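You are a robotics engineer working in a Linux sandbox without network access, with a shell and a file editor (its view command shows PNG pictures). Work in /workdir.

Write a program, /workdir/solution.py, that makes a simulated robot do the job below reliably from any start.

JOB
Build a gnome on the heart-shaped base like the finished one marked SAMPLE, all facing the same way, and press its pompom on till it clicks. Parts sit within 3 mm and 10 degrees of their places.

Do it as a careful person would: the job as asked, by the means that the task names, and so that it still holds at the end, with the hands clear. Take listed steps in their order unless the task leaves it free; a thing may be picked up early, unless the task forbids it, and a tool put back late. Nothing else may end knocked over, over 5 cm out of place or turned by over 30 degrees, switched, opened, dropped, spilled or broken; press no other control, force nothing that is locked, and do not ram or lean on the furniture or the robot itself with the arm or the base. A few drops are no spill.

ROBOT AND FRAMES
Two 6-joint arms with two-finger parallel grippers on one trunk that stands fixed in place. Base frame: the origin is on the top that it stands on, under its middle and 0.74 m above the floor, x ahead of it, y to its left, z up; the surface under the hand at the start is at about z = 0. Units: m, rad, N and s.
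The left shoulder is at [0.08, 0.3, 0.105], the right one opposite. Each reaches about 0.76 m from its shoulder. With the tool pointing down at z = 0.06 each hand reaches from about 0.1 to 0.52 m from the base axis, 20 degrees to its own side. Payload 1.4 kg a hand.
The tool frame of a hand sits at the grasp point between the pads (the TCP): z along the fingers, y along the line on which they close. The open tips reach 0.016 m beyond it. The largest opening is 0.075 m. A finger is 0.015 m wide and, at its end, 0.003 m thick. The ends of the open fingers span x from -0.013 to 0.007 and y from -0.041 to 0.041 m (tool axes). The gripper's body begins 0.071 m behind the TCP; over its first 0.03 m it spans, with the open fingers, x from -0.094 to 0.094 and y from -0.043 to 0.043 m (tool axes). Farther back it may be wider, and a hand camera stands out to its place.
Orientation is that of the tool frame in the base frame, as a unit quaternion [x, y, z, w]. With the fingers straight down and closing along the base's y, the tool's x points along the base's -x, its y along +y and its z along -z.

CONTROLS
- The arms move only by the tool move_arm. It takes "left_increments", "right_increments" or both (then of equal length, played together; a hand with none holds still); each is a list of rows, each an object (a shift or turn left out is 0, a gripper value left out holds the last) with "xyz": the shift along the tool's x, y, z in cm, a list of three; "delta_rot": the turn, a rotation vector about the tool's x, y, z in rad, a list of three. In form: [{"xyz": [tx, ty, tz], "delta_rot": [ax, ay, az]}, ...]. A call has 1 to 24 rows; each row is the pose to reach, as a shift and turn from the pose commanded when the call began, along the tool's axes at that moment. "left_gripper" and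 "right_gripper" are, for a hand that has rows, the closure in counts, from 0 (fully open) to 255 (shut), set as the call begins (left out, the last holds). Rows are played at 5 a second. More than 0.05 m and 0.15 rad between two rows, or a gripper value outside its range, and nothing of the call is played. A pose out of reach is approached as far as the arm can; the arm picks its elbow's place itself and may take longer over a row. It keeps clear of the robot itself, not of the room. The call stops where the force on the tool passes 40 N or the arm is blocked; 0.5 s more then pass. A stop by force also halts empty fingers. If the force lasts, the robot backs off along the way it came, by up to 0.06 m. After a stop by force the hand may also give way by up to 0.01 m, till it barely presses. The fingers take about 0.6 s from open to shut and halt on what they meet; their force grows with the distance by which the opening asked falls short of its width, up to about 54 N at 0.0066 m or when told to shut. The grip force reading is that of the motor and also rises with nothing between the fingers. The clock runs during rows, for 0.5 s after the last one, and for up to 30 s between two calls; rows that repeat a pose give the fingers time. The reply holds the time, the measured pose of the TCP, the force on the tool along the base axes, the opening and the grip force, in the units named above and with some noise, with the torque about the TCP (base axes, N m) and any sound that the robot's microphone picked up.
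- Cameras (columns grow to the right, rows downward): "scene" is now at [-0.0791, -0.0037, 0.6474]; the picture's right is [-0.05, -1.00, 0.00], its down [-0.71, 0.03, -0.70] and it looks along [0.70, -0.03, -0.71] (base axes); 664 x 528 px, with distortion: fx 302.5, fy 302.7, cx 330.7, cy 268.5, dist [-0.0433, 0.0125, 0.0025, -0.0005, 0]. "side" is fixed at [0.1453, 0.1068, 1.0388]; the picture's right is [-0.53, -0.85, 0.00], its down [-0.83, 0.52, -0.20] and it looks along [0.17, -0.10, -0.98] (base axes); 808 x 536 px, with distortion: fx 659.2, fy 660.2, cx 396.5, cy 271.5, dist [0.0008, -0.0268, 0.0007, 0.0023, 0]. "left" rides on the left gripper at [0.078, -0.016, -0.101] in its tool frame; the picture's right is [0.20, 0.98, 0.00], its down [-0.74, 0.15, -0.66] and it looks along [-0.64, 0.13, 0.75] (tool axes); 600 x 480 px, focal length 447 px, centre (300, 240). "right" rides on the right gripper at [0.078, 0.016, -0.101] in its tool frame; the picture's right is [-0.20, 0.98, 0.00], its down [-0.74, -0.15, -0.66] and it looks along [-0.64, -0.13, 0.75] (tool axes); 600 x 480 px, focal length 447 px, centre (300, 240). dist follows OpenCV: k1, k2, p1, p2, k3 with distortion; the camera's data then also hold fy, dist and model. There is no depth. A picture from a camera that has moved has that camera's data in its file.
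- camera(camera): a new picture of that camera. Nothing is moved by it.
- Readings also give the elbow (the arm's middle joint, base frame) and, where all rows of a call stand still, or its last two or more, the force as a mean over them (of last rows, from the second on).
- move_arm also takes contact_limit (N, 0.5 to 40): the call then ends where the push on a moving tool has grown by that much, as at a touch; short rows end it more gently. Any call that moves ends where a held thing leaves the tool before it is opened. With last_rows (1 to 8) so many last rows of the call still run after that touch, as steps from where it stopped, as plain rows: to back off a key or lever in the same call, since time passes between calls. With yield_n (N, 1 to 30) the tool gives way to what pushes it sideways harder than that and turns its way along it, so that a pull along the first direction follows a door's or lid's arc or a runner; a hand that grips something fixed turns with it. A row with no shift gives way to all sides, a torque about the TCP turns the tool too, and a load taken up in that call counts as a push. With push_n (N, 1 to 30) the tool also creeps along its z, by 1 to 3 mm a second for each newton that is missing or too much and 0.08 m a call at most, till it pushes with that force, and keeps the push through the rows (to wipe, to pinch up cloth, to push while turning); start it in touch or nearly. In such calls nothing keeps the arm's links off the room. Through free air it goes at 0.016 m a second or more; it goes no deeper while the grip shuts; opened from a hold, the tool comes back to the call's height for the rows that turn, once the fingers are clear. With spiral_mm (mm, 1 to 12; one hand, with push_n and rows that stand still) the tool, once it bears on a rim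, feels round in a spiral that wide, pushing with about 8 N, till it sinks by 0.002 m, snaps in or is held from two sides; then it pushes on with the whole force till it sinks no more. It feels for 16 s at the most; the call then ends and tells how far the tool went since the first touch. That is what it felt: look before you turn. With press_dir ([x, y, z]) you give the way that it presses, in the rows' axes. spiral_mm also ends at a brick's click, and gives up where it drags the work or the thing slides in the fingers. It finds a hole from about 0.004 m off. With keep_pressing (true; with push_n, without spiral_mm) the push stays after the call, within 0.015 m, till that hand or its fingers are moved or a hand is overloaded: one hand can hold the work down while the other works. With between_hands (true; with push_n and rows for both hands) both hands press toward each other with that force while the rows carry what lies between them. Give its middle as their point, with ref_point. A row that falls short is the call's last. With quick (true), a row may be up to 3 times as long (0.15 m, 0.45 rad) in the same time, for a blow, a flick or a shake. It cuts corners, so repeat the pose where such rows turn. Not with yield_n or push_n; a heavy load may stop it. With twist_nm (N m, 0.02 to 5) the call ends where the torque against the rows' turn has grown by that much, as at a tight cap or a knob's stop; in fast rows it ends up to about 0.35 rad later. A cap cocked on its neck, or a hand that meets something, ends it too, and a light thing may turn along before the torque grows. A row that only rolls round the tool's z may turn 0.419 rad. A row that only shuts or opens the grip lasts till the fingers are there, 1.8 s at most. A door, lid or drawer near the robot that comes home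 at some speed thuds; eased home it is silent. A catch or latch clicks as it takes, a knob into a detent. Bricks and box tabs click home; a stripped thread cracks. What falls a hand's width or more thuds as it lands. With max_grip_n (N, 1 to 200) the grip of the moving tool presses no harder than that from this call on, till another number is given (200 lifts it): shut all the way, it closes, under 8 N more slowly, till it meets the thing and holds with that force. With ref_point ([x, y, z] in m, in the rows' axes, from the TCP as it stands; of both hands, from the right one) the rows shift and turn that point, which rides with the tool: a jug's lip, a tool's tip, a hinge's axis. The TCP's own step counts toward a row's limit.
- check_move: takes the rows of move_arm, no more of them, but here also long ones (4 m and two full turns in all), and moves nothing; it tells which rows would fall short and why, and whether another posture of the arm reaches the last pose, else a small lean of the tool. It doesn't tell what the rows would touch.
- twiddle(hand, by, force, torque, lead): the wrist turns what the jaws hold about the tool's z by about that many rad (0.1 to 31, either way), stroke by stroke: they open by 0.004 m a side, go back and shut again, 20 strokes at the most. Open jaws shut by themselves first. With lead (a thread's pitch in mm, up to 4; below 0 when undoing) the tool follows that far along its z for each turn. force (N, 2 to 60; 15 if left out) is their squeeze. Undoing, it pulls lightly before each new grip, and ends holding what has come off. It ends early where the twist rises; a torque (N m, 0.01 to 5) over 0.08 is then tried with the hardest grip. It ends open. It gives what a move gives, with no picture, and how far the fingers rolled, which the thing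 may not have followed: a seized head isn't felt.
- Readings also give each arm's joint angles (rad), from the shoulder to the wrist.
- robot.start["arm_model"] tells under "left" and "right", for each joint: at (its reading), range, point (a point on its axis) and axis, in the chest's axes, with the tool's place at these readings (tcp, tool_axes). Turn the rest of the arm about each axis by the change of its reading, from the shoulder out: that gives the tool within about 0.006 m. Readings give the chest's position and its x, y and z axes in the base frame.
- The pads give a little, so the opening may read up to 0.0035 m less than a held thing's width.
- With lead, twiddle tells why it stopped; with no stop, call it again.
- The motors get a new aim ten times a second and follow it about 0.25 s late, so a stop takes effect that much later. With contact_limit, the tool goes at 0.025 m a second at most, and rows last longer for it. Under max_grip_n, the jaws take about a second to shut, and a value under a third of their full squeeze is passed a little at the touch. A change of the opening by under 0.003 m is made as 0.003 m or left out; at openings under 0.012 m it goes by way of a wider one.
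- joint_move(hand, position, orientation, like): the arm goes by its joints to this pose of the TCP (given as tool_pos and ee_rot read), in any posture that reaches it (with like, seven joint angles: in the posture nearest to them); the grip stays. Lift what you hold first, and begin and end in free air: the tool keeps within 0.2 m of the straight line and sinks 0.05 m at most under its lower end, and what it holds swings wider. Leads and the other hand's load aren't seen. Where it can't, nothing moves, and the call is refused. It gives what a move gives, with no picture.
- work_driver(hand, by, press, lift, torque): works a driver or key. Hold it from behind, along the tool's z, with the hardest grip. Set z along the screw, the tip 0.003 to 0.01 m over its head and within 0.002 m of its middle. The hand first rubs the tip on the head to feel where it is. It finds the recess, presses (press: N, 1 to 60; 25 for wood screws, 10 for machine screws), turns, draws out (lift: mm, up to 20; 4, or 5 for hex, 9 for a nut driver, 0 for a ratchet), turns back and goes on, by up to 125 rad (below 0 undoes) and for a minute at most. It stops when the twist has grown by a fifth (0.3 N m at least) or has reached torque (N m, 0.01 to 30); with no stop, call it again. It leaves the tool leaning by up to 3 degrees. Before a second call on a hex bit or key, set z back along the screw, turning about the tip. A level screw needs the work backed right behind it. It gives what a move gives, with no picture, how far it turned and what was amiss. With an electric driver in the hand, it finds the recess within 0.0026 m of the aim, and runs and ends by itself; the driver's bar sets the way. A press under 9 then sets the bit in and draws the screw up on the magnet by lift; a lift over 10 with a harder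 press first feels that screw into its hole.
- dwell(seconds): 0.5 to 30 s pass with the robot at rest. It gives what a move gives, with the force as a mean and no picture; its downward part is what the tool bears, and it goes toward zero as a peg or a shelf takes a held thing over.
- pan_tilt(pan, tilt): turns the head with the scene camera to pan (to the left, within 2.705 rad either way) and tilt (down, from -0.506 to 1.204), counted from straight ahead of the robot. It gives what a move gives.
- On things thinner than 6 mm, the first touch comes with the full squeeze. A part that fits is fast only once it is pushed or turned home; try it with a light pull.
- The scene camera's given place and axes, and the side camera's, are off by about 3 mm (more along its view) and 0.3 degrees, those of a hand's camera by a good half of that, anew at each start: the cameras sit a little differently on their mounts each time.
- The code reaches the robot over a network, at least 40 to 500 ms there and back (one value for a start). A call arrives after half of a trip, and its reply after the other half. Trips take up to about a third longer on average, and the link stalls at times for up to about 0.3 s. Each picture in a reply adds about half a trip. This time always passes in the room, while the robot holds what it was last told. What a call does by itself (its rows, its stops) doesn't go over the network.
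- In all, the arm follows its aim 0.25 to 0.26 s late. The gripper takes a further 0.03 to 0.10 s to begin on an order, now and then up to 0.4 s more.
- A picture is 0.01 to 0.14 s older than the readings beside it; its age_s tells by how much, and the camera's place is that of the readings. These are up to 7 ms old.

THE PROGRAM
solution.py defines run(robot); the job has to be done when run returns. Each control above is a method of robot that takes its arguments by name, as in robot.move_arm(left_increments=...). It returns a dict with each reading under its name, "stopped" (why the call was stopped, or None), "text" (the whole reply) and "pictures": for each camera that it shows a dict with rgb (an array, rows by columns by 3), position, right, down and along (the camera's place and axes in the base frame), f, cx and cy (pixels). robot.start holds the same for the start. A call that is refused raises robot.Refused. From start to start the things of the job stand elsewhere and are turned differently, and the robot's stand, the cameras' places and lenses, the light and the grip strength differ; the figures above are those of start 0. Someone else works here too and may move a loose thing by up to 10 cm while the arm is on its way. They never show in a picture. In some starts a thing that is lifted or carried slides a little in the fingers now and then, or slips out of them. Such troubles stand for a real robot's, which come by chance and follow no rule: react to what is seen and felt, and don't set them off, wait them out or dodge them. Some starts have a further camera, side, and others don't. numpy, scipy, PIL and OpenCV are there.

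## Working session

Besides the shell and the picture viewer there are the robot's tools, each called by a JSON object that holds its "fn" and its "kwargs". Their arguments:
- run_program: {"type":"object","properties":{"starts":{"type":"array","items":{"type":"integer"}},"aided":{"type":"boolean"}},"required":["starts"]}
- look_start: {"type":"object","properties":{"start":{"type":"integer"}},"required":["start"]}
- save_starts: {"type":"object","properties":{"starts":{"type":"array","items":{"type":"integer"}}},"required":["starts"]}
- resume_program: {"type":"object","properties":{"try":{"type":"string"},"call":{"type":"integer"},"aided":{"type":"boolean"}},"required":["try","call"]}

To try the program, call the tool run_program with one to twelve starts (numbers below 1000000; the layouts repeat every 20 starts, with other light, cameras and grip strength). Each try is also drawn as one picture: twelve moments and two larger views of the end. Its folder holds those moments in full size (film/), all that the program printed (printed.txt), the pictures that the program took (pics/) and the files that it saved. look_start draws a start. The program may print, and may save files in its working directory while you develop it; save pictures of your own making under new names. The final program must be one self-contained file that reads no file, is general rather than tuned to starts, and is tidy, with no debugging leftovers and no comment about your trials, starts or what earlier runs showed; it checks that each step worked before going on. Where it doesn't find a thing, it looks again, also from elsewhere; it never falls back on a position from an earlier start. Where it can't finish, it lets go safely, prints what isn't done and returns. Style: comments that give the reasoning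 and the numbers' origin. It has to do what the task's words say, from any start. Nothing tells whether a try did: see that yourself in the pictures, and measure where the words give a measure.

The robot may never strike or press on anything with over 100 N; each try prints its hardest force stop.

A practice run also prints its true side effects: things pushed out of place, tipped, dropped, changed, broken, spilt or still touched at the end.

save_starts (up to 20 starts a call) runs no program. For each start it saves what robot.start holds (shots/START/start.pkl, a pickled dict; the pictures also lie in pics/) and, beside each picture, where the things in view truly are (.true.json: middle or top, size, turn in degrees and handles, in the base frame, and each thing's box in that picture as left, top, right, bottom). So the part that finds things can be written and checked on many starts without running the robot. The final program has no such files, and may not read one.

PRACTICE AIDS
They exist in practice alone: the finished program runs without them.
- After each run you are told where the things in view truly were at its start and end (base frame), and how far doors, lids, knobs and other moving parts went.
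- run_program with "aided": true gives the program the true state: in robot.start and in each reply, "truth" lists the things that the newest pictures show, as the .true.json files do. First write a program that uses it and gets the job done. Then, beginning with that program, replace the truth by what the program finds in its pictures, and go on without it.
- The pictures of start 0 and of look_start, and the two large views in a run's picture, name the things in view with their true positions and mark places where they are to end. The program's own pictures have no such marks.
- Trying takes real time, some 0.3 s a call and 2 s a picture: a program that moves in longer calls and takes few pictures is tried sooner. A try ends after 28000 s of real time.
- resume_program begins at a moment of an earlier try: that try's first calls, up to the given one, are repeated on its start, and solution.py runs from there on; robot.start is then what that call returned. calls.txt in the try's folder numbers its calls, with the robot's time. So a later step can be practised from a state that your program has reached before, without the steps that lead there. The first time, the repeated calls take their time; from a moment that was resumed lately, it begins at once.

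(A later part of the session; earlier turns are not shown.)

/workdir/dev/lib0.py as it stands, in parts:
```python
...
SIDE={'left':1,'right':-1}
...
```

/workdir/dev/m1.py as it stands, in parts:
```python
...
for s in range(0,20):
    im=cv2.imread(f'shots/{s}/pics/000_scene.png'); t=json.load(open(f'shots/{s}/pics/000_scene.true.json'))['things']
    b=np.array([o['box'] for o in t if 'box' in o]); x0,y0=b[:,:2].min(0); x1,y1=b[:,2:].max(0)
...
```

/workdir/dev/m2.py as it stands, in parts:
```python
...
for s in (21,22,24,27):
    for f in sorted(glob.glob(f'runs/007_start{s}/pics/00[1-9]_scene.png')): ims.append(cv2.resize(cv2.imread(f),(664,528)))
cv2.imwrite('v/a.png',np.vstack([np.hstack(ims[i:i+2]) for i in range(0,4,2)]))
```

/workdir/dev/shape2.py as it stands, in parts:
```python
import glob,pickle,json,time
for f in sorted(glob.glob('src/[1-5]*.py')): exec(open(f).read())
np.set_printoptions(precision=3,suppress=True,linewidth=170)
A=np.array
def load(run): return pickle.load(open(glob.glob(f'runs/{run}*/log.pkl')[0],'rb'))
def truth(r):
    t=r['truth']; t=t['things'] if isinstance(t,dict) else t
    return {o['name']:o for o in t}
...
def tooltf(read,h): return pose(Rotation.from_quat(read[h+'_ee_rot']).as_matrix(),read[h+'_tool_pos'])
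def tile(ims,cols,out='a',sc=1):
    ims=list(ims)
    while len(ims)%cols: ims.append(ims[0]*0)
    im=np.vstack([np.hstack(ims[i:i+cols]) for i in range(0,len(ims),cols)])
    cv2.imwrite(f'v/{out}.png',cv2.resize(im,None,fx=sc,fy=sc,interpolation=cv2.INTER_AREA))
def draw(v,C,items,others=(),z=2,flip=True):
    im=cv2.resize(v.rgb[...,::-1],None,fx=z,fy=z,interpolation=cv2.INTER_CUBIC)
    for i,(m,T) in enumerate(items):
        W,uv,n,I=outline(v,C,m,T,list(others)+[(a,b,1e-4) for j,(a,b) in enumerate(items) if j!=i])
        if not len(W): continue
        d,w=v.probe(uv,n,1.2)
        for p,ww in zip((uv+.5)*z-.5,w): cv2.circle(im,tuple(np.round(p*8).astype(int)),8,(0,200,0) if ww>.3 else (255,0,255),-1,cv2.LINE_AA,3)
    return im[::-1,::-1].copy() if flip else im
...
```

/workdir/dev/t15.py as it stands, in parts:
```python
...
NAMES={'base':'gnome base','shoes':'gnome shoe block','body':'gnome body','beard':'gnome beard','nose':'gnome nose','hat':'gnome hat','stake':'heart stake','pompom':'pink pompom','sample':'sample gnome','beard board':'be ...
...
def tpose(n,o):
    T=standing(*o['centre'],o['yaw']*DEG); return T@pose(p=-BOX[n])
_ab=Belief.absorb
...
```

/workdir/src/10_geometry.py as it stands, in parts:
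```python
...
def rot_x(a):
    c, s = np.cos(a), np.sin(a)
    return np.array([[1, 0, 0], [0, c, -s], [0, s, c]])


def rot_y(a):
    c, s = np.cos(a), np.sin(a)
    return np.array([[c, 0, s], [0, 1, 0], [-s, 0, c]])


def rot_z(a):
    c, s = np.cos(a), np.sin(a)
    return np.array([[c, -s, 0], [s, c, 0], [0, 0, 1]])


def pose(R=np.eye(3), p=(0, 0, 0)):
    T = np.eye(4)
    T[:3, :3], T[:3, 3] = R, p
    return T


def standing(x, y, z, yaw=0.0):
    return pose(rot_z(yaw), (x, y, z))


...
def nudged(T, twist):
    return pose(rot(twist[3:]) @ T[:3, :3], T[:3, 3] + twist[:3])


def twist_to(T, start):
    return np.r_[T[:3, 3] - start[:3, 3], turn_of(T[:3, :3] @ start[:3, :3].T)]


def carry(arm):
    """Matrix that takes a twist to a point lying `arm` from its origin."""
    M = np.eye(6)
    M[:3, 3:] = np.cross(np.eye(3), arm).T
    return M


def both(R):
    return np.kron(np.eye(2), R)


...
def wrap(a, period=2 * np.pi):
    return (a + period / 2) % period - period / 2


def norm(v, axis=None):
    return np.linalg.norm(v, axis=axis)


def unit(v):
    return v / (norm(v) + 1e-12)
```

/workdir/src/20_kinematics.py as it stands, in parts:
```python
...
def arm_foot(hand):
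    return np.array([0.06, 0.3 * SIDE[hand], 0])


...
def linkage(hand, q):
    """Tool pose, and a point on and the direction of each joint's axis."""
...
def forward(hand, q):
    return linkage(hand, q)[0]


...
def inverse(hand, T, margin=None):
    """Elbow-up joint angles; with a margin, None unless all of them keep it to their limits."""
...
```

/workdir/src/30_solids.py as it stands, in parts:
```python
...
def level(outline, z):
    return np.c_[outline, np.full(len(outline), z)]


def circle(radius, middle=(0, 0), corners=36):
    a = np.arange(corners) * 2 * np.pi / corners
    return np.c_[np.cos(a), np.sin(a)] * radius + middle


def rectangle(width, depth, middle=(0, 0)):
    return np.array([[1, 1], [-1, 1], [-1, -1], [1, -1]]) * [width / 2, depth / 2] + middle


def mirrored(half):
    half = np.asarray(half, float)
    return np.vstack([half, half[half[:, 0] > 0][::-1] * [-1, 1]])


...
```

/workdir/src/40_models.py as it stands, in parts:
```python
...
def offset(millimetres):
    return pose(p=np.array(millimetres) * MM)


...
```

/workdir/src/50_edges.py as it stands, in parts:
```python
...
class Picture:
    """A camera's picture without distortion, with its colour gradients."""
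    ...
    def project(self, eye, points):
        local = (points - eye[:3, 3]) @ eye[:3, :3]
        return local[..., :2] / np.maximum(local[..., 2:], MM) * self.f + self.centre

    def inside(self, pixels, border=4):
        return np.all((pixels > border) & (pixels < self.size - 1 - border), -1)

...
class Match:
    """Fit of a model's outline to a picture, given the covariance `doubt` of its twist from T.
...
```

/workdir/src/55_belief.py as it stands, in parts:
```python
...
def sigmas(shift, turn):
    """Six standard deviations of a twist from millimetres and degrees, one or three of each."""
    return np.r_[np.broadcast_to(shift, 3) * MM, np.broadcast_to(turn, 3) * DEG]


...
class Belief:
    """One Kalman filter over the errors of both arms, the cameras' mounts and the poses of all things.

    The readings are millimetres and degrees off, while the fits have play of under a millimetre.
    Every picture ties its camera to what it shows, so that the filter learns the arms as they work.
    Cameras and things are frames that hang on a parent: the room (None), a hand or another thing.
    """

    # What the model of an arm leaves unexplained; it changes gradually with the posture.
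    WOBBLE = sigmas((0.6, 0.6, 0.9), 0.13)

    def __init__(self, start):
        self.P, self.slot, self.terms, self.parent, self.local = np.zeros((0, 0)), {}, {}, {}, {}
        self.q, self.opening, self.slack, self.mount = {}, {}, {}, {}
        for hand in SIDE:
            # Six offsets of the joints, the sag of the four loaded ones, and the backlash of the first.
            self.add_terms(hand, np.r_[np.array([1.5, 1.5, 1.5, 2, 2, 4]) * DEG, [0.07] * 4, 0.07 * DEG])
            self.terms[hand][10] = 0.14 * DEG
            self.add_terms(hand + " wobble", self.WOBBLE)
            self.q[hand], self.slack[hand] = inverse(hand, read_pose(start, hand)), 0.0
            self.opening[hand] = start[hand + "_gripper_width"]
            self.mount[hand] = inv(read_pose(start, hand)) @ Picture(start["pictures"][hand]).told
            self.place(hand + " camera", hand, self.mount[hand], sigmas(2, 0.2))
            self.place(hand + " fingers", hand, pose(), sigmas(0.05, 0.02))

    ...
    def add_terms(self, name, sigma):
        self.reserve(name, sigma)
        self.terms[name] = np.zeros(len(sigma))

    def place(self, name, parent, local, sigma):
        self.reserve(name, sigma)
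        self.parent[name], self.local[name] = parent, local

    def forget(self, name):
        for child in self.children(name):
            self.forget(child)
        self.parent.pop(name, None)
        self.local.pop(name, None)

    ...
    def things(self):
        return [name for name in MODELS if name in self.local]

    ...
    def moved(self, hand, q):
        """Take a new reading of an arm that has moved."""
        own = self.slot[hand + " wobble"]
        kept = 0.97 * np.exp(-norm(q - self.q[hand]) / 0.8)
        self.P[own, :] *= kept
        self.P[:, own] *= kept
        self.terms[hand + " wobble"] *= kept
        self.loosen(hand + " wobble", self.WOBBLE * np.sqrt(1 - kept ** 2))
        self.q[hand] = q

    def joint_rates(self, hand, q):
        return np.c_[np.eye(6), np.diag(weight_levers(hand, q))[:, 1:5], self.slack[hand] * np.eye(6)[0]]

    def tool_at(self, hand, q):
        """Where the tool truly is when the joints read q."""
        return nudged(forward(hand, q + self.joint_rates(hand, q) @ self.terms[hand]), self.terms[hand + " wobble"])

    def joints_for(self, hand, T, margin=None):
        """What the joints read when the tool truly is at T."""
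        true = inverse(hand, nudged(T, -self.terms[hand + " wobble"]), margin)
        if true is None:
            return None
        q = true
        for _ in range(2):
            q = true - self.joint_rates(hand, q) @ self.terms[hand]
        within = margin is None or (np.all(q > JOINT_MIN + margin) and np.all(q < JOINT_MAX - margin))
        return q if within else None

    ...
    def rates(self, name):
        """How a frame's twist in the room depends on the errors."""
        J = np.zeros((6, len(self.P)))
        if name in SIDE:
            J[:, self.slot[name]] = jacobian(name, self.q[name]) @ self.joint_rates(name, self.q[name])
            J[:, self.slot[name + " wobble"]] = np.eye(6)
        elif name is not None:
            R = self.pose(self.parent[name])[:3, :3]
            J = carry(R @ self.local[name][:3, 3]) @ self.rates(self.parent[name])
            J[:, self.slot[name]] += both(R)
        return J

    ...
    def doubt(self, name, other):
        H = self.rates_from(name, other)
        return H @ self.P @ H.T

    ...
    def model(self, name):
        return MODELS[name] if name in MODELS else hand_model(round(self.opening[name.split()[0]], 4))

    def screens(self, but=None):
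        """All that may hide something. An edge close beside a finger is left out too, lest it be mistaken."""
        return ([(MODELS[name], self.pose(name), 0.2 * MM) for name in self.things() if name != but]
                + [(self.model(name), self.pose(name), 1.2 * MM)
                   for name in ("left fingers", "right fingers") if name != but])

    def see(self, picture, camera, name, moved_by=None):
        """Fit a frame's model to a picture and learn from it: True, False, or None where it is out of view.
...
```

```bash
cd /workdir; cat > dev/t16.py <<'E'
NOMAIN=1
exec(open('dev/t15.py').read())
def absorb(s,name,cam,m):
    LOG.append((name,m.surprise)); _ab(s,name,cam,m)
Belief.absorb=absorb
for run,s in (('003_start3',3),('003_start8',8)):
  st=pickle.load(open(f'shots/{s}/start.pkl','rb')); L=load(run); tr={}
  for e in L: tr.update(truth(e))
  for mode in ('tight','free0','baseonly'):
    B=Belief(st); LOG=[]
    for n in ('base','beard board','hat board','sample')[:1 if mode=='baseonly' else 4]: B.place(n,None,tpose(n,tr[NAMES[n]]),sigmas((4,4,.2),(.05,.05,2)) if mode!='tight' else sigmas((.4,.4,.2),(.05,.05,.3)))
    for i,e in enumerate(L[:56]):
        if e['cam']=='scene': continue
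        for h in SIDE:
            q=inverse(h,tooltf(e['read'],h)); B.opening[h]=e['read'][h+'_gripper_width']
            if norm(q-B.q[h])>.012: B.slack[h]=-np.sign(q[0]-B.q[h][0]); B.moved(h,q)
        v=Picture(e['pic']); h=e['cam']
        for n in [h+' fingers']+B.things(): B.see(v,h+' camera',n)
        if i in (5,15,26,30,40,55): print('   ',i,twist_to(B.pose('base'),tpose('base',tr[NAMES['base']]))*1000,np.sqrt(np.diag(B.doubt('base',None)))[[0,1,5]]*1000)
    print(mode,{n:round(sum(x for k,x in LOG if k==n)) for n in B.things()},len([1 for k,x in LOG if k=='base']))
E
python dev/t16.py
```

```text
    5 [ 0.413  0.385  0.141 -0.12  -0.222  0.066] [0.287 0.275 2.035]
    15 [ 0.434  0.256  0.212 -0.139  0.152 -0.308] [0.253 0.242 1.267]
    26 [ 0.434  0.25   0.268 -0.084  0.269  0.164] [0.239 0.227 1.071]
    30 [0.418 0.207 0.37  0.162 0.142 0.717] [0.234 0.22  1.029]
    40 [0.484 0.103 0.445 0.707 0.506 1.602] [0.224 0.214 0.939]
tight {'base': 151, 'sample': 35, 'beard board': 57, 'hat board': 8} 53
    5 [ 0.107  0.987  0.041 -0.237 -0.115  0.514] [1.71  1.696 6.371]
    15 [ 0.348  0.048  0.171 -0.232  0.364  0.254] [1.344 1.264 4.231]
    26 [ 0.31   0.014  0.222 -0.115  0.443  0.827] [1.285 1.177 4.026]
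    30 [1.446 0.331 0.323 0.131 0.201 4.508] [1.    1.021 3.2  ]
    40 [2.416 0.667 0.43  0.648 0.329 7.996] [0.747 0.848 2.414]
free0 {'base': 133, 'sample': 29, 'beard board': 50, 'hat board': 8} 53
    5 [-1.277  1.353 -0.009 -0.211  0.065  0.257] [ 3.082  2.862 14.338]
    15 [-0.157 -0.415 -0.007 -0.569  0.581 -1.351] [2.888 2.492 9.857]
    26 [-0.366 -0.584 -0.004 -0.759  0.877 -0.568] [2.851 2.436 9.581]
    30 [ 1.33   0.37  -0.013 -0.653  1.044  5.307] [1.504 1.448 5.114]
    40 [ 2.212  0.594 -0.016 -0.261  1.6    9.105] [0.944 1.054 3.143]
baseonly {'base': 124} 53
    5 [ 0.314 -0.119  0.189 -0.348 -0.422  2.729] [0.35  0.32  2.058]
    15 [ 1.431  0.088  0.285 -0.732  0.572 -1.814] [0.299 0.289 1.413]
    26 [ 1.711  0.145  0.33  -0.734  0.905 -2.643] [0.283 0.272 1.23 ]
    30 [ 1.663  0.132  0.382 -0.432  1.032 -2.159] [0.268 0.251 1.149]
    40 [ 1.277 -0.059  0.564  0.412  1.484  0.512] [0.233 0.23  0.938]
tight {'base': 236, 'sample': 85, 'beard board': 31, 'hat board': 37} 52
    5 [ 5.413 -1.222  0.023 -0.314  0.113 -5.723] [1.904 1.847 6.953]
    15 [  6.863  -2.647   0.152  -0.511  -0.051 -11.292] [1.425 1.196 4.32 ]
    26 [  7.048  -2.774   0.209  -0.565   0.181 -11.527] [1.38  1.089 4.108]
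    30 [  6.534  -2.626   0.22   -0.421   0.361 -11.167] [1.126 0.975 3.372]
    40 [  6.038  -3.304   0.439   0.31    0.869 -11.199] [0.759 0.764 2.388]
free0 {'base': 172, 'sample': 37, 'beard board': 41, 'hat board': 19} 52
    5 [  3.632  -3.142   0.001  -0.135   0.145 -20.158] [ 3.183  2.686 14.458]
    15 [  4.355  -4.704  -0.003  -0.556   0.71  -20.392] [3.069 2.081 9.766]
    26 [  4.506  -4.662  -0.003  -0.759   1.136 -20.068] [3.045 2.004 9.45 ]
    30 [  4.69   -4.684  -0.012  -0.579   1.322 -19.435] [1.807 1.44  5.699]
    40 [  5.641  -5.013  -0.015   0.045   2.293 -15.311] [0.962 0.941 3.151]
baseonly {'base': 151} 52
```

```bash
cd /workdir; python - <<'E'
s=open('src/55_belief.py').read()
s=s.replace('''            self.add_terms(hand + " wobble", self.WOBBLE)
''','''            self.add_terms(hand + " build", np.r_[sigmas((3, 3, 1.5), (0.2, 0.2, 0.01)), MM, MM])
            self.add_terms(hand + " wobble", self.WOBBLE)
''')
s=s.replace('''    def tool_at(self, hand, q):
        """Where the tool truly is when the joints read q."""
        return nudged(forward(hand, q + self.joint_rates(hand, q) @ self.terms[hand]), self.terms[hand + " wobble"])
''','''    def build_rates(self, hand, q):
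        """The tool's twist for a twist of the arm's foot, and for a longer upper arm and forearm."""
        T, points, _ = linkage(hand, q)
        links = np.array([unit(points[2] - points[1]), unit(points[3] - points[2])]).T
        return np.c_[carry(T[:3, 3] - points[0]), np.vstack([links, 0 * links])]

    def stray(self, hand, q):
        return self.build_rates(hand, q) @ self.terms[hand + " build"] + self.terms[hand + " wobble"]

    def tool_at(self, hand, q):
        """Where the tool truly is when the joints read q."""
        return nudged(forward(hand, q + self.joint_rates(hand, q) @ self.terms[hand]), self.stray(hand, q))
''')
s=s.replace('''        true = inverse(hand, nudged(T, -self.terms[hand + " wobble"]), margin)
        if true is None:
            return None
        q = true
        for _ in range(2):
            q = true - self.joint_rates(hand, q) @ self.terms[hand]
''','''        q = inverse(hand, T)
        for _ in range(2):
            true = inverse(hand, nudged(T, -self.stray(hand, q)), margin)
            if true is None:
                return None
            q = true - self.joint_rates(hand, q) @ self.terms[hand]
''')
s=s.replace('''            J[:, self.slot[name + " wobble"]] = np.eye(6)
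''','''            J[:, self.slot[name + " build"]] = self.build_rates(name, self.q[name])
            J[:, self.slot[name + " wobble"]] = np.eye(6)
''')
open('src/55_belief.py','w').write(s)
E
sed -i "s/if i in (5,15,26,30,40,55)/if i in (40,)/; s/for mode in ('tight','free0','baseonly')/for mode in ('tight','free0')/" dev/t16.py
cat >> dev/t16.py <<'E'
    for h in SIDE: print(B.terms[h][:6]/DEG,B.terms[h][6:],B.terms[h+' build']*1000)
E
python dev/t16.py
```

```text
    40 [ 0.305  0.218  0.478  0.75  -0.295  1.066] [0.234 0.225 0.998]
tight {'base': 102, 'sample': 25, 'beard board': 48, 'hat board': 6} 53
[-0.077  0.655 -0.055  0.929  0.507  0.23 ] [-0.02   0.001  0.039  0.04   0.002] [ 1.554  1.859  0.014  5.191 -6.254  0.     0.865  0.635]
[ 0.232  0.398  0.012 -1.239  0.459 -4.582] [-0.01   0.026  0.021  0.019  0.002] [-2.926  0.766  0.259 -4.239 -9.382  0.     0.733  0.596]
    40 [ 0.506 -0.143  0.458  0.801 -0.219  4.68 ] [1.528 1.561 4.643]
free0 {'base': 102, 'sample': 23, 'beard board': 46, 'hat board': 7} 53
[-0.244  0.672 -0.073  0.937  0.502  0.261] [-0.02   0.001  0.038  0.039  0.002] [ 0.891  0.823  0.022  5.358 -6.342  0.     0.854  0.645]
[ 0.411  0.4    0.013 -1.246  0.468 -4.609] [-0.01   0.026  0.021  0.02   0.002] [-1.853 -0.35   0.251 -4.    -9.123  0.     0.734  0.585]
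    40 [ 0.439 -0.118  0.538  0.755 -0.097  3.088] [0.247 0.252 1.014]
tight {'base': 100, 'sample': 43, 'beard board': 20, 'hat board': 16} 52
[-0.269  0.358 -0.531 -1.802 -0.577 -1.213] [-0.003  0.015  0.02   0.088  0.002] [-8.757  1.526  0.233  5.141 -8.574  0.     0.744  0.471]
[ 0.476  0.372  0.142  0.208  1.11  -2.583] [0.005 0.018 0.071 0.036 0.002] [  2.887  -0.295  -0.157  -5.625 -13.393   0.      0.275   1.022]
    40 [ 2.468 -0.703  0.403  0.376  0.1   -3.296] [1.518 1.514 4.514]
free0 {'base': 100, 'sample': 34, 'beard board': 30, 'hat board': 17} 52
[ 0.108  0.429 -0.551 -1.798 -0.582 -1.265] [-0.007  0.013  0.02   0.082  0.002] [-5.044  2.525  0.132  5.14  -7.909 -0.     0.67   0.44 ]
[ 0.046  0.503  0.081  0.184  1.121 -2.609] [-0.001  0.019  0.06   0.032  0.002] [  2.422   0.494  -0.049  -6.011 -12.632   0.      0.302   0.832]
```

```bash
cd /workdir; cat > dev/t17.py <<'E'
NOMAIN=1
exec(open('dev/t15.py').read())
def absorb(s,name,cam,m):
    d=m.doubt; LOG.append((name,m.surprise+np.linalg.slogdet(np.eye(6)+m.information@d)[1])); _ab(s,name,cam,m)
Belief.absorb=absorb
def br(self,hand,q):
    T,points,axes=linkage(hand,q); s=SIDE[hand]; plane=rot_z(-s*q[0]); fore=q[1]+q[2]-np.pi/2; link=plane@rot_y(fore+q[3]-np.pi/2)
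    Rs=[np.eye(3),plane,plane@rot_y(q[1]),plane@rot_y(fore),link,link@rot_x(s*(q[4]-np.pi/2))]
    return np.hstack([carry(T[:3,3]-p)@both(R) for p,R in zip(points,Rs)])
Belief.build_rates=br
for mode,(f,ft,l,lt,wb) in dict(none=(0,0,0,0,1),foot=(4,.5,0,0,1),links=(0,0,1,.3,1),both=(4,.5,1,.3,1),both2=(4,.5,.5,.1,1),w=(4,.5,1,.3,.6)).items():
  Belief.WOBBLE=sigmas((0.6, 0.6, 0.9), 0.13)*wb
  for run,s in (('003_start3',3),('003_start8',8)):
    st=pickle.load(open(f'shots/{s}/start.pkl','rb')); L=load(run); tr={}
    for e in L: tr.update(truth(e))
    B=Belief(st); LOG=[]
    for h in SIDE:
        del B.slot[h+' build']; B.add_terms(h+' build',np.r_[sigmas((f,f,f/3),ft),np.tile(sigmas(l,lt),5)])
    for n in ('base','beard board','hat board','sample'): B.place(n,None,tpose(n,tr[NAMES[n]]),sigmas((.4,.4,.2),(.05,.05,.3)))
    for i,e in enumerate(L[:70]):
        if e['cam']=='scene': continue
        for h in SIDE:
            q=inverse(h,tooltf(e['read'],h)); B.opening[h]=e['read'][h+'_gripper_width']
            if norm(q-B.q[h])>.012: B.slack[h]=-np.sign(q[0]-B.q[h][0]); B.moved(h,q)
        v=Picture(e['pic']); h=e['cam']
        for n in [h+' fingers']+B.things(): B.see(v,h+' camera',n)
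    print(mode,round(sum(x for k,x in LOG)),len(LOG))
    if mode=='both':
      for h in SIDE: print(B.terms[h][:6]/DEG,B.terms[h][6:]); print((B.terms[h+' build']*1000).reshape(6,6).round(1).tolist())
E
python dev/t17.py
```

```text
none 1454 228
none 1659 225
foot 1389 228
foot 1423 225
links 1431 228
links 1563 225
both 1406 228
[0.06  0.358 0.171 0.861 0.484 0.357] [-0.014 -0.004  0.035  0.047  0.002]
[[2.9, 2.7, -0.2, 7.4, -9.1, -0.1], [0.4, 0.0, -0.1, -0.5, 0.3, -0.1], [0.0, 0.0, 0.5, -0.5, 0.1, 0.7], [0.4, 0.0, 0.1, -1.3, 0.3, -0.3], [0.3, 0.0, -0.1, 0.2, 1.0, 0.5], [0.3, -0.1, 0.4, 0.2, 1.1, 0.0]]
[ 0.23   0.326  0.333 -1.17   0.193 -4.592] [-0.008  0.022  0.009  0.015  0.002]
[[-1.9, 0.6, 0.0, -3.7, -13.4, 0.4], [0.4, -0.1, 0.0, -1.2, 0.2, 0.2], [-0.0, -0.1, 0.6, -0.6, 0.2, -0.2], [0.3, -0.1, -0.0, -0.9, -0.5, -1.0], [0.3, -0.1, 0.2, -0.1, 0.2, -1.7], [0.3, 0.2, 0.6, -0.1, -3.0, 0.5]]
both 1438 225
[-0.055  0.105 -0.333 -1.747 -0.37  -1.189] [0.004 0.015 0.029 0.089 0.002]
[[-7.8, 1.7, -0.1, 6.5, -11.0, 0.1], [0.5, 0.2, -0.0, 0.7, 0.1, -0.1], [0.0, 0.2, 0.3, -3.7, -0.2, 3.2], [0.3, 0.2, 0.0, -2.8, -0.7, 0.4], [0.2, 0.2, 0.0, -0.1, -0.3, -0.6], [0.2, -0.4, 0.7, -0.1, -0.0, -0.1]]
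[ 0.415  0.185  0.343  0.046  0.768 -2.589] [0.009 0.028 0.059 0.038 0.002]
[[4.2, -0.2, -0.5, -5.3, -18.5, 0.8], [0.6, -0.0, -0.3, -0.5, 0.1, 0.3], [-0.0, -0.0, 0.2, -2.3, 0.2, -0.5], [0.5, -0.0, 0.1, -0.3, 0.0, -0.6], [0.3, -0.0, 0.2, -0.3, 0.7, -1.0], [0.3, 0.0, 0.8, -0.3, 1.1, 0.3]]
both2 1392 228
both2 1425 225
w 1284 228
w 1291 225
```

```bash
cd /workdir; python - <<'E'
s=open('src/55_belief.py').read()
s=s.replace('''np.r_[sigmas((3, 3, 1.5), (0.2, 0.2, 0.01)), MM, MM])''','''sigmas((4, 4, 1.5), (0.6, 0.7, 0.01)))''')
s=s.replace('''    def build_rates(self, hand, q):
        """The tool's twist for a twist of the arm's foot, and for a longer upper arm and forearm."""
        T, points, _ = linkage(hand, q)
        links = np.array([unit(points[2] - points[1]), unit(points[3] - points[2])]).T
        return np.c_[carry(T[:3, 3] - points[0]), np.vstack([links, 0 * links])]
''','''    def foot_rates(self, hand, q):
        return carry(forward(hand, q)[:3, 3] - arm_foot(hand))
''').replace('build_rates','foot_rates').replace('" build"','" foot"')
open('src/55_belief.py','w').write(s)
E
cat > dev/t17.py <<'E'
NOMAIN=1
exec(open('dev/t15.py').read())
def absorb(s,name,cam,m):
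    d=m.doubt; dist=norm(s.pose(name)[:3,3]-s.pose(cam)[:3,3]); d=d+np.diag(sigmas(.2*dist/m.picture.f/MM,.15)**2)
    Mx=np.eye(6)+m.information@d; LOG.append((name,np.linalg.slogdet(Mx)[1]-m.evidence@d@np.linalg.solve(Mx,m.evidence)+m.evidence@np.linalg.pinv(m.information,rcond=1e-9)@m.evidence*0-0,m)); 
    F=np.diag(sigmas(3,3)**2); M2=np.eye(6)+m.information@F
    LOG[-1]=(name,LOG[-1][1]+m.evidence@F@np.linalg.solve(M2,m.evidence)); _ab(s,name,cam,m)
Belief.absorb=absorb
for wp,wr in ((.6,.13),(.35,.08),(.2,.08),(.35,.05),(.2,.05),(.35,.13)):
  Belief.WOBBLE=sigmas((wp,wp,wp*1.5),wr); out=[]
  for run,s in (('003_start3',3),('003_start8',8)):
    st=pickle.load(open(f'shots/{s}/start.pkl','rb')); L=load(run); tr={}
    for e in L: tr.update(truth(e))
    B=Belief(st); LOG=[]
    for n in ('base','beard board','hat board','sample'): B.place(n,None,tpose(n,tr[NAMES[n]]),sigmas((.4,.4,.2),(.05,.05,.3)))
    for i,e in enumerate(L[:70]):
        if e['cam']=='scene': continue
        for h in SIDE:
            q=inverse(h,tooltf(e['read'],h)); B.opening[h]=e['read'][h+'_gripper_width']
            if norm(q-B.q[h])>.012: B.slack[h]=-np.sign(q[0]-B.q[h][0]); B.moved(h,q)
        v=Picture(e['pic']); h=e['cam']
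        for n in [h+' fingers']+B.things(): B.see(v,h+' camera',n)
    out.append(round(sum(x for k,x in LOG)))
  print(wp,wr,out)
E
python dev/t17.py
```

```text
0.6 0.13 [1784, 1857]
0.35 0.08 [1694, 1753]
0.2 0.08 [1686, 1727]
0.35 0.05 [1682, 1739]
0.2 0.05 [1660, 1726]
0.35 0.13 [1730, 1791]
```

```bash
cd /workdir; sed -i 's/WOBBLE = sigmas((0.6, 0.6, 0.9), 0.13)/WOBBLE = sigmas((0.35, 0.35, 0.5), 0.09)/; s/kept = 0.97 \*/kept = 0.85 */' src/55_belief.py
cat > dev/t18.py <<'E'
NOMAIN=1
exec(open('dev/t15.py').read())
def scenes():
    for s in range(20):
        st=pickle.load(open(f'shots/{s}/start.pkl','rb')); t=json.load(open(f'shots/{s}/pics/000_scene.true.json'))
        yield f'shot{s}',st,st['pictures']['scene'],{o['name']:o for o in t['things']}
    for s in range(20,30):
        e=load(f'007_start{s}')[0]; st=dict(pickle.load(open(f'shots/{s-20}/start.pkl','rb'))); st.update(e['read'])
        yield f'park{s}',st,e['pic'],truth(e)
PTS={'base':level((mirrored(HEART)[::3]-[0,10])*.7+[0,10],20),'beard board':level([[0,-80],[80,-80],[80,0],[0,0],[-80,10],[0,-40]],15),'hat board':level([[0,-80],[-80,-80],[-80,0],[0,0],[60,-10],[-60,-40]],28),
'shoes':[[15,-27,10],[-15,-27,10],[12,0,14],[-12,0,14]],'body':[[0,0,30],[10,0,25],[-10,0,25],[0,-10,25]],'beard':[[12,0,12],[-12,0,12],[0,-20,8],[0,-35,-10]],'nose':[[0,0,16],[2,0,16],[-2,0,16],[0,2,18]],'pompom':[[0,0,11],[3,0,11],[-3,0,11],[0,3,14]],'hat':[[0,0,20],[0,0,40],[0,0,55],[8,0,20],[-8,0,20]],'stake':[[15,0,88],[-15,0,88],[18,0,92],[-18,0,92]]}
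if 'NOMAIN2' not in globals():
  out={n:[] for n in PTS}
  for tag,st,pic,tr in scenes():
    v=Picture(pic); im=cv2.GaussianBlur(v.rgb.astype(np.float32),(0,0),1.)+4; lg=np.log(im); F=np.stack([lg[...,0]-lg[...,1],lg[...,1]-lg[...,2],lg.mean(2)],-1)
    g=np.mgrid[.1:.65:.02,-.45:.45:.02].reshape(2,-1).T; uv=v.project(v.told,level(g,0)); uv=uv[v.inside(uv)].round().astype(int); F=F-np.median(F[uv[:,1],uv[:,0]],0)
    for n in PTS:
        if NAMES[n] not in tr: continue
        uv=v.project(v.told,put(tpose(n,tr[NAMES[n]]),A(PTS[n])*MM)); uv=uv[v.inside(uv)].round().astype(int)
        if len(uv): out[n].append(np.median(F[uv[:,1],uv[:,0]],0))
  for n in out: X=A(out[n]); print(n,len(X),np.median(X,0).round(2),np.percentile(X,8,0).round(2),np.percentile(X,92,0).round(2))
E
python dev/t18.py
```

```text
base 30 [0.1  0.23 0.25] [0.07 0.2  0.21] [0.11 0.25 0.33]
beard board 30 [ 0.19  0.33 -0.11] [ 0.18  0.31 -0.27] [ 0.22  0.35 -0.03]
hat board 30 [ 0.22  0.34 -0.08] [ 0.2   0.32 -0.21] [0.23 0.37 0.02]
shoes 30 [ 0.03  0.   -1.06] [ 0.   -0.03 -1.42] [ 0.08  0.08 -0.95]
body 30 [ 0.05 -0.08  0.01] [ 0.01 -0.09 -0.09] [ 0.1  -0.06  0.09]
beard 30 [-0.01 -0.    0.33] [-0.05 -0.03  0.07] [0.03 0.06 0.45]
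nose 30 [0.17 0.16 0.19] [0.13 0.12 0.01] [0.21 0.22 0.35]
pompom 30 [ 0.24 -0.12  0.28] [ 0.18 -0.15 -0.11] [ 0.35 -0.06  0.44]
hat 30 [ 0.77 -0.05 -0.44] [ 0.03 -0.09 -0.71] [0.84 0.05 0.03]
stake 30 [ 0.54 -0.17 -0.07] [ 0.41 -0.19 -0.27] [ 0.61 -0.13  0.18]
```

```bash
cd /workdir; cat > src/60_search.py <<'E'
# ---------------------------------------------------------------- search
# Colours are log(red / green), log(green / blue) and log brightness, each less that of the
# grey table, which takes out the light and the camera's cast. Given are mean and deviation.

COLOURS = {"base": ((0.10, 0.23, 0.25), (0.05, 0.06, 0.2)), "board": ((0.20, 0.335, -0.1), (0.05, 0.06, 0.25)),
           "shoes": ((0.03, 0, -1.1), (0.12, 0.12, 0.35)), "body": ((0.05, -0.08, 0), (0.06, 0.04, 0.25)),
           "beard": ((0, 0, 0.33), (0.06, 0.06, 0.18)), "nose": ((0.17, 0.16, 0.19), (0.06, 0.06, 0.25)),
           "stake": ((0.54, -0.17, -0.07), (0.15, 0.08, 0.3)), "hat": ((0.75, -0.05, -0.44), (0.25, 0.12, 0.35)),
           "pompom": ((0.24, -0.12, 0.25), (0.1, 0.06, 0.3))}


def heart_paint(height):
    edge = mirrored(HEART)[::2] - [0, 10]
    return [("base", 1, level(np.vstack([0.85 * edge, 0.4 * edge]) + [0, 10], height)),
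            ("base", -1, level(1.2 * edge + [0, 10], height))]


def board_paint(height):
    edge = np.vstack([rectangle(190, 200), rectangle(190, 70), rectangle(70, 200)])
    return [("board", 1, level(0.87 * edge, height)), ("board", -1, level(1.2 * edge, height))]


def part_paint(name, inner, radius, height):
    return [(name, 1, np.array(inner, float)), (name, -1, level(circle(radius, corners=8), height))]


# Points of each thing that have its colour (weight 1), and points round it that do not (-1).
PAINT = {
    "base": heart_paint(20),
    "sample": heart_paint(50) + [("hat", 1, np.array([(*POST, z) for z in (150, 165, 180, 195)]))],
    "beard board": board_paint(15),
    "hat board": board_paint(28),
    "shoes": part_paint("shoes", np.vstack([level(circle(13, corners=4), 14), level(rectangle(32, 16, (0, -30)), 9)]),
                        60, 8),
    "body": part_paint("body", level(circle(14, corners=6), 28), 50, 28),
    "beard": part_paint("beard", np.vstack([level(circle(14, corners=6), 10), [(0, -25, 8), (0, -35, 0)]]), 60, 6),
    "nose": part_paint("nose", level(circle(3, corners=4), 16), 18, 16),
    "stake": part_paint("stake", [(x, 0, z) for x in (-16, 16) for z in (84, 93)], 45, 85),
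    "hat": part_paint("hat", [(0, 0, 40), (0, 0, 55), *level(circle(10, corners=4), 18)], 50, 25),
    "pompom": part_paint("pompom", level(circle(5, corners=4), 12), 24, 12),
}
ROUND = ("body", "nose", "hat", "pompom")
TABLE_TOP = np.mgrid[0.06:0.68:0.004, -0.58:0.58:0.004]


def colour_map(picture, eye):
    logs = np.log(cv2.GaussianBlur(picture.rgb.astype(np.float32), (0, 0), 1) + 4)
    colours = np.dstack([logs[..., 0] - logs[..., 1], logs[..., 1] - logs[..., 2], logs.mean(2)])
    # Most of the table is bare, so the median is its own colour.
    pixels = picture.project(eye, level(TABLE_TOP[:, 10::5, 30:-30:5].reshape(2, -1).T, 0))
    u, v = pixels[picture.inside(pixels)].astype(int).T
    return colours - np.median(colours[v, u], 0)


def ground(belief, spots):
    """Height of what a part would stand on at each spot: a board or the table."""
    height = np.zeros(len(spots))
    for board in set(BOARD_HEIGHT) & set(belief.things()):
        local = put(inv(belief.pose(board)), level(spots, 0))
        height[np.all(abs(local[:, :2]) < (0.095, 0.1), 1)] = BOARD_HEIGHT[board]
    return height


def likely_places(belief, picture, camera, name, paint):
    """The poses at which the picture has most of a thing's colours, each with that share."""
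    eye, is_part = belief.pose(camera), name in SEAT
    colours, free = colour_map(picture, eye), np.ones(picture.rgb.shape[:2], np.float32)
    for other in belief.things() + ["left fingers", "right fingers"]:
        if not (is_part and other in BOARD_HEIGHT):
            for piece in belief.model(other):
                points = put(belief.pose(other), piece.points)
                if ((points - eye[:3, 3]) @ eye[:3, 2]).min() > 0.01:
                    cv2.fillConvexPoly(free, cv2.convexHull(picture.project(eye, points).astype(np.int32)), 0)
    likeness = {colour: free * np.exp(-0.5 * (((colours - COLOURS[colour][0]) / COLOURS[colour][1]) ** 2).sum(2))
                for colour, _, _ in paint}

    def share(colour, points, spots):
        pixels = picture.project(eye, spots[:, None] + points * MM)
        u, v = np.round(pixels).astype(int).clip(0, picture.size - 1).T
        return (likeness[colour][v, u].T * picture.inside(pixels, 0)).mean(1)

    step = 1 if is_part else 2
    spots = TABLE_TOP[:, ::step, ::step].reshape(2, -1).T
    spots = np.c_[spots, ground(belief, spots) * is_part]
    spots = spots[share(paint[0][0], paint[0][2], spots) > 0.12]
    if not len(spots):
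        return []
    yaws = np.zeros(1) if name in ROUND else np.arange(36) * 10 * DEG
    scores = np.array([sum(weight * share(colour, points @ rot_z(yaw).T, spots) for colour, weight, points in paint)
                       for yaw in yaws]) / sum(weight for _, weight, _ in paint if weight > 0)
    places = []
    while len(places) < 5 and scores.max() > 0.15:
        k, i = np.unravel_index(scores.argmax(), scores.shape)
        places.append((scores[k, i], standing(*spots[i], yaws[k])))
        scores[np.ix_(abs(wrap(yaws - yaws[k])) < 25 * DEG, norm(spots - spots[i], 1) < 0.02)] = 0
    return places


def search(belief, picture, camera, name, stock=()):
    """Look for a thing anywhere on the table and the boards; `stock` are parts that tell a board's front."""
    belief.forget(name)
    paint = PAINT[name] + [(part, 0.3, PAINT[part][0][2] + STOCK[part][1]) for part in stock]
    sigma = sigmas((5, 5, 0.3), (0.1, 0.1, 0.1 if name in ROUND else 7))
    best, best_score = None, 0.85
    for colour_share, T in likely_places(belief, picture, camera, name, paint):
        belief.place(name, None, T, sigma)
        match = Match(picture, belief.pose(camera), MODELS[name], T, belief.doubt(name, camera), belief.screens(name))
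        if match.quality > 0.45 and match.quality + colour_share > best_score:
            best, best_score = (T, match), match.quality + colour_share
    belief.forget(name)
    if best:
        belief.place(name, None, best[0], sigma)
        belief.absorb(name, camera, best[1])
    return best is not None


E
cat > dev/t19.py <<'E'
NOMAIN2=1
exec(open('dev/t18.py').read())
for tag,st,pic,tr in scenes():
    B=Belief(st); v=Picture(pic); B.place('scene camera',None,v.told,sigmas(4,.35)); LOG=[]; t=time.time(); out=[]
    for n in ('sample','beard board','hat board','base','shoes','body','beard','hat','stake','pompom','nose'):
        if tag[0]=='s' and n in SEAT and n!='nose': continue
        if n=='nose' and 'beard board' in B.local:
            for p in ('beard',): B.place(p,'beard board',offset(STOCK[p][1]),sigmas(1,1))
        if n=='beard': continue
        ok=search(B,v,'scene camera',n,[p for p in STOCK if STOCK[p][0]==n and p!='nose'])
        if not ok: out.append(n+':--'+('' if NAMES[n] in tr else '(hidden)')); continue
        if NAMES[n] not in tr: out.append(n+':?'); continue
        e=twist_to(B.pose(n),tpose(n,tr[NAMES[n]])); bad=norm(e[:3])>.01 or (n not in ROUND and abs(e[5])>.1)
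        if bad: out.append(f'{LOG[-1]} BAD {norm(e[:3])*1000:.0f}mm {e[5]/DEG:.0f}deg')
    print(tag,'%.1fs'%(time.time()-t),*out, ' '.join(l.split(':')[1][:4] for l in LOG))
E
python dev/t19.py
```

```text
Traceback (most recent call last):
  File "/workdir/dev/t19.py", line 10, in <module>
    ok=search(B,v,'scene camera',n,[p for p in STOCK if STOCK[p][0]==n and p!='nose'])
       ^^^^^^
NameError: name 'search' is not defined
```

```bash
cd /workdir; sed -i "s/src\/\[1-5\]\*.py/src\/[1-8]*.py/" dev/shape2.py; python dev/t19.py
```

```text
shot0 1.5s nose:-- 0.66 0.61 0.54 0.80
shot1 1.4s sample:-- nose:0.54/19/0 BAD 11mm 90deg 0.66 0.49 0.81 0.54
shot2 1.4s sample:-- nose:0.50/16/1 BAD 306mm 131deg 0.52 0.50 0.80 0.50
shot3 1.5s sample:-- nose:-- 0.52 0.57 0.89
shot4 1.6s sample:? nose:0.50/20/9 BAD 431mm -69deg 0.72 0.61 0.69 0.86 0.50
shot5 1.5s sample:-- 0.70 0.69 0.84 0.50
shot6 1.5s sample:-- beard board:0.68/137/2 BAD 583mm -7deg hat board:-- 0.68 0.83 0.50
shot7 1.5s 0.78 0.69 0.48 0.85 0.47
shot8 1.6s nose:-- 0.62 0.53 0.61 0.86
shot9 1.6s beard board:0.53/140/1 BAD 12mm 0deg 0.69 0.53 0.67 0.86 0.48
shot10 1.3s sample:-- hat board:-- nose:0.57/19/0 BAD 11mm 96deg 0.67 0.83 0.57
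shot11 1.3s hat board:-- nose:0.46/19/0 BAD 14mm 90deg 0.68 0.62 0.80 0.46
shot12 1.5s 0.63 0.67 0.76 0.85 0.50
shot13 1.5s 0.67 0.60 0.77 0.83 0.50
shot14 1.6s 0.69 0.58 0.78 0.88 0.46
shot15 1.4s sample:0.51/98/16 BAD 36mm -87deg hat board:0.51/117/0 BAD 16mm 0deg base:0.82/158/1 BAD 13mm 1deg nose:0.52/18/0 BAD 10mm 98deg 0.51 0.53 0.51 0.82 0.52
shot16 1.4s hat board:-- nose:0.52/19/18 BAD 507mm -117deg 0.73 0.69 0.71 0.52
shot17 1.4s sample:-- beard board:0.65/147/1 BAD 12mm -0deg hat board:-- 0.65 0.82 0.46
shot18 1.6s sample:0.57/88/17 BAD 47mm -89deg beard board:0.63/138/1 BAD 11mm -0deg hat board:0.65/117/1 BAD 11mm 0deg base:0.87/160/2 BAD 13mm 1deg nose:-- 0.57 0.63 0.65 0.87
shot19 1.4s sample:-- nose:0.59/18/1 BAD 11mm -17deg 0.49 0.55 0.85 0.59
park20 2.5s sample:--(hidden) stake:0.51/85/4 BAD 269mm 171deg 0.62 0.83 0.85 0.72 0.49 0.82 0.51 0.58 0.48
park21 2.5s stake:0.48/92/1 BAD 33mm -6deg 0.77 0.69 0.79 0.90 0.76 0.54 0.76 0.48 0.52 0.64
park22 2.5s sample:-- stake:0.59/85/1 BAD 288mm -165deg nose:0.48/15/0 BAD 306mm 131deg 0.67 0.83 0.78 0.68 0.51 0.72 0.59 0.54 0.48
park23 2.6s sample:0.69/129/12 BAD 15mm -0deg stake:-- 0.69 0.62 0.75 0.86 0.71 0.54 0.77 0.52 0.52
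park24 2.6s stake:-- 0.72 0.64 0.73 0.87 0.74 0.57 0.70 0.52 0.46
park25 2.5s sample:? stake:-- nose:-- 0.52 0.62 0.85 0.83 0.72 0.51 0.76 0.61
park26 2.5s sample:? stake:0.49/101/1 BAD 32mm -2deg nose:-- 0.71 0.70 0.84 0.83 0.77 0.59 0.70 0.49 0.67
park27 2.5s stake:-- 0.72 0.72 0.74 0.86 0.78 0.62 0.75 0.46 0.53
park28 2.5s sample:-- stake:0.56/73/0 BAD 256mm -24deg pompom:0.68/22/2 BAD 11mm 89deg nose:-- 0.66 0.80 0.88 0.70 0.48 0.75 0.56 0.68
park29 2.5s sample:-- hat:0.77/59/7 BAD 13mm 85deg stake:0.59/79/2 BAD 294mm 162deg pompom:0.63/22/1 BAD 13mm 85deg nose:0.47/16/1 BAD 401mm -61deg 0.62 0.84 0.88 0.76 0.48 0.77 0.59 0.63 0.47
```

```bash
cd /workdir; cat > dev/t20.py <<'E'
NOMAIN2=1
exec(open('dev/t18.py').read())
ims=[]
for tag,st,pic,tr in scenes():
  if tag in ('park22','park28'):
    B=Belief(st); v=Picture(pic); B.place('scene camera',None,v.told,sigmas(4,.35)); LOG=[]
    for n in MODELS:
        if NAMES[n] in tr: B.place(n,None,tpose(n,tr[NAMES[n]]),sigmas((.7,.7,.3),(.1,.1,.4)))
    for n in B.things():
        if not B.see(v,'scene camera',n): LOG.append(n+':X')
    print(LOG,twist_to(B.pose('scene camera'),v.told)*1000)
    C=B.pose('scene camera'); im=draw(v,C,[(MODELS[n],B.pose(n)) for n in B.things()],z=4,flip=False); ims.append(im[650:1420,430:2230])
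tile(ims,1,sc=.9)
E
python dev/t20.py
```

```text
['base:0.79/149/1', 'sample:0.71/124/0', 'beard board:0.79/109/1', 'hat board:0.88/111/1', 'shoes:0.70/78/1', 'body:0.48/89/1', 'beard:0.68/108/0', 'nose:X', 'stake:X', 'hat:0.69/54/1', 'pompom:0.50/24/1'] [-0.597  1.424 -2.259 -2.199  0.206 -4.577]
['base:0.88/161/1', 'sample:0.64/125/1', 'beard board:0.82/108/4', 'hat board:0.86/108/1', 'shoes:0.71/70/1', 'body:0.48/82/0', 'beard:0.68/100/1', 'nose:X', 'stake:0.60/71/1', 'hat:0.80/47/0', 'pompom:0.58/22/1'] [ 0.425  3.662 -4.15   0.071 -1.672  5.028]
```

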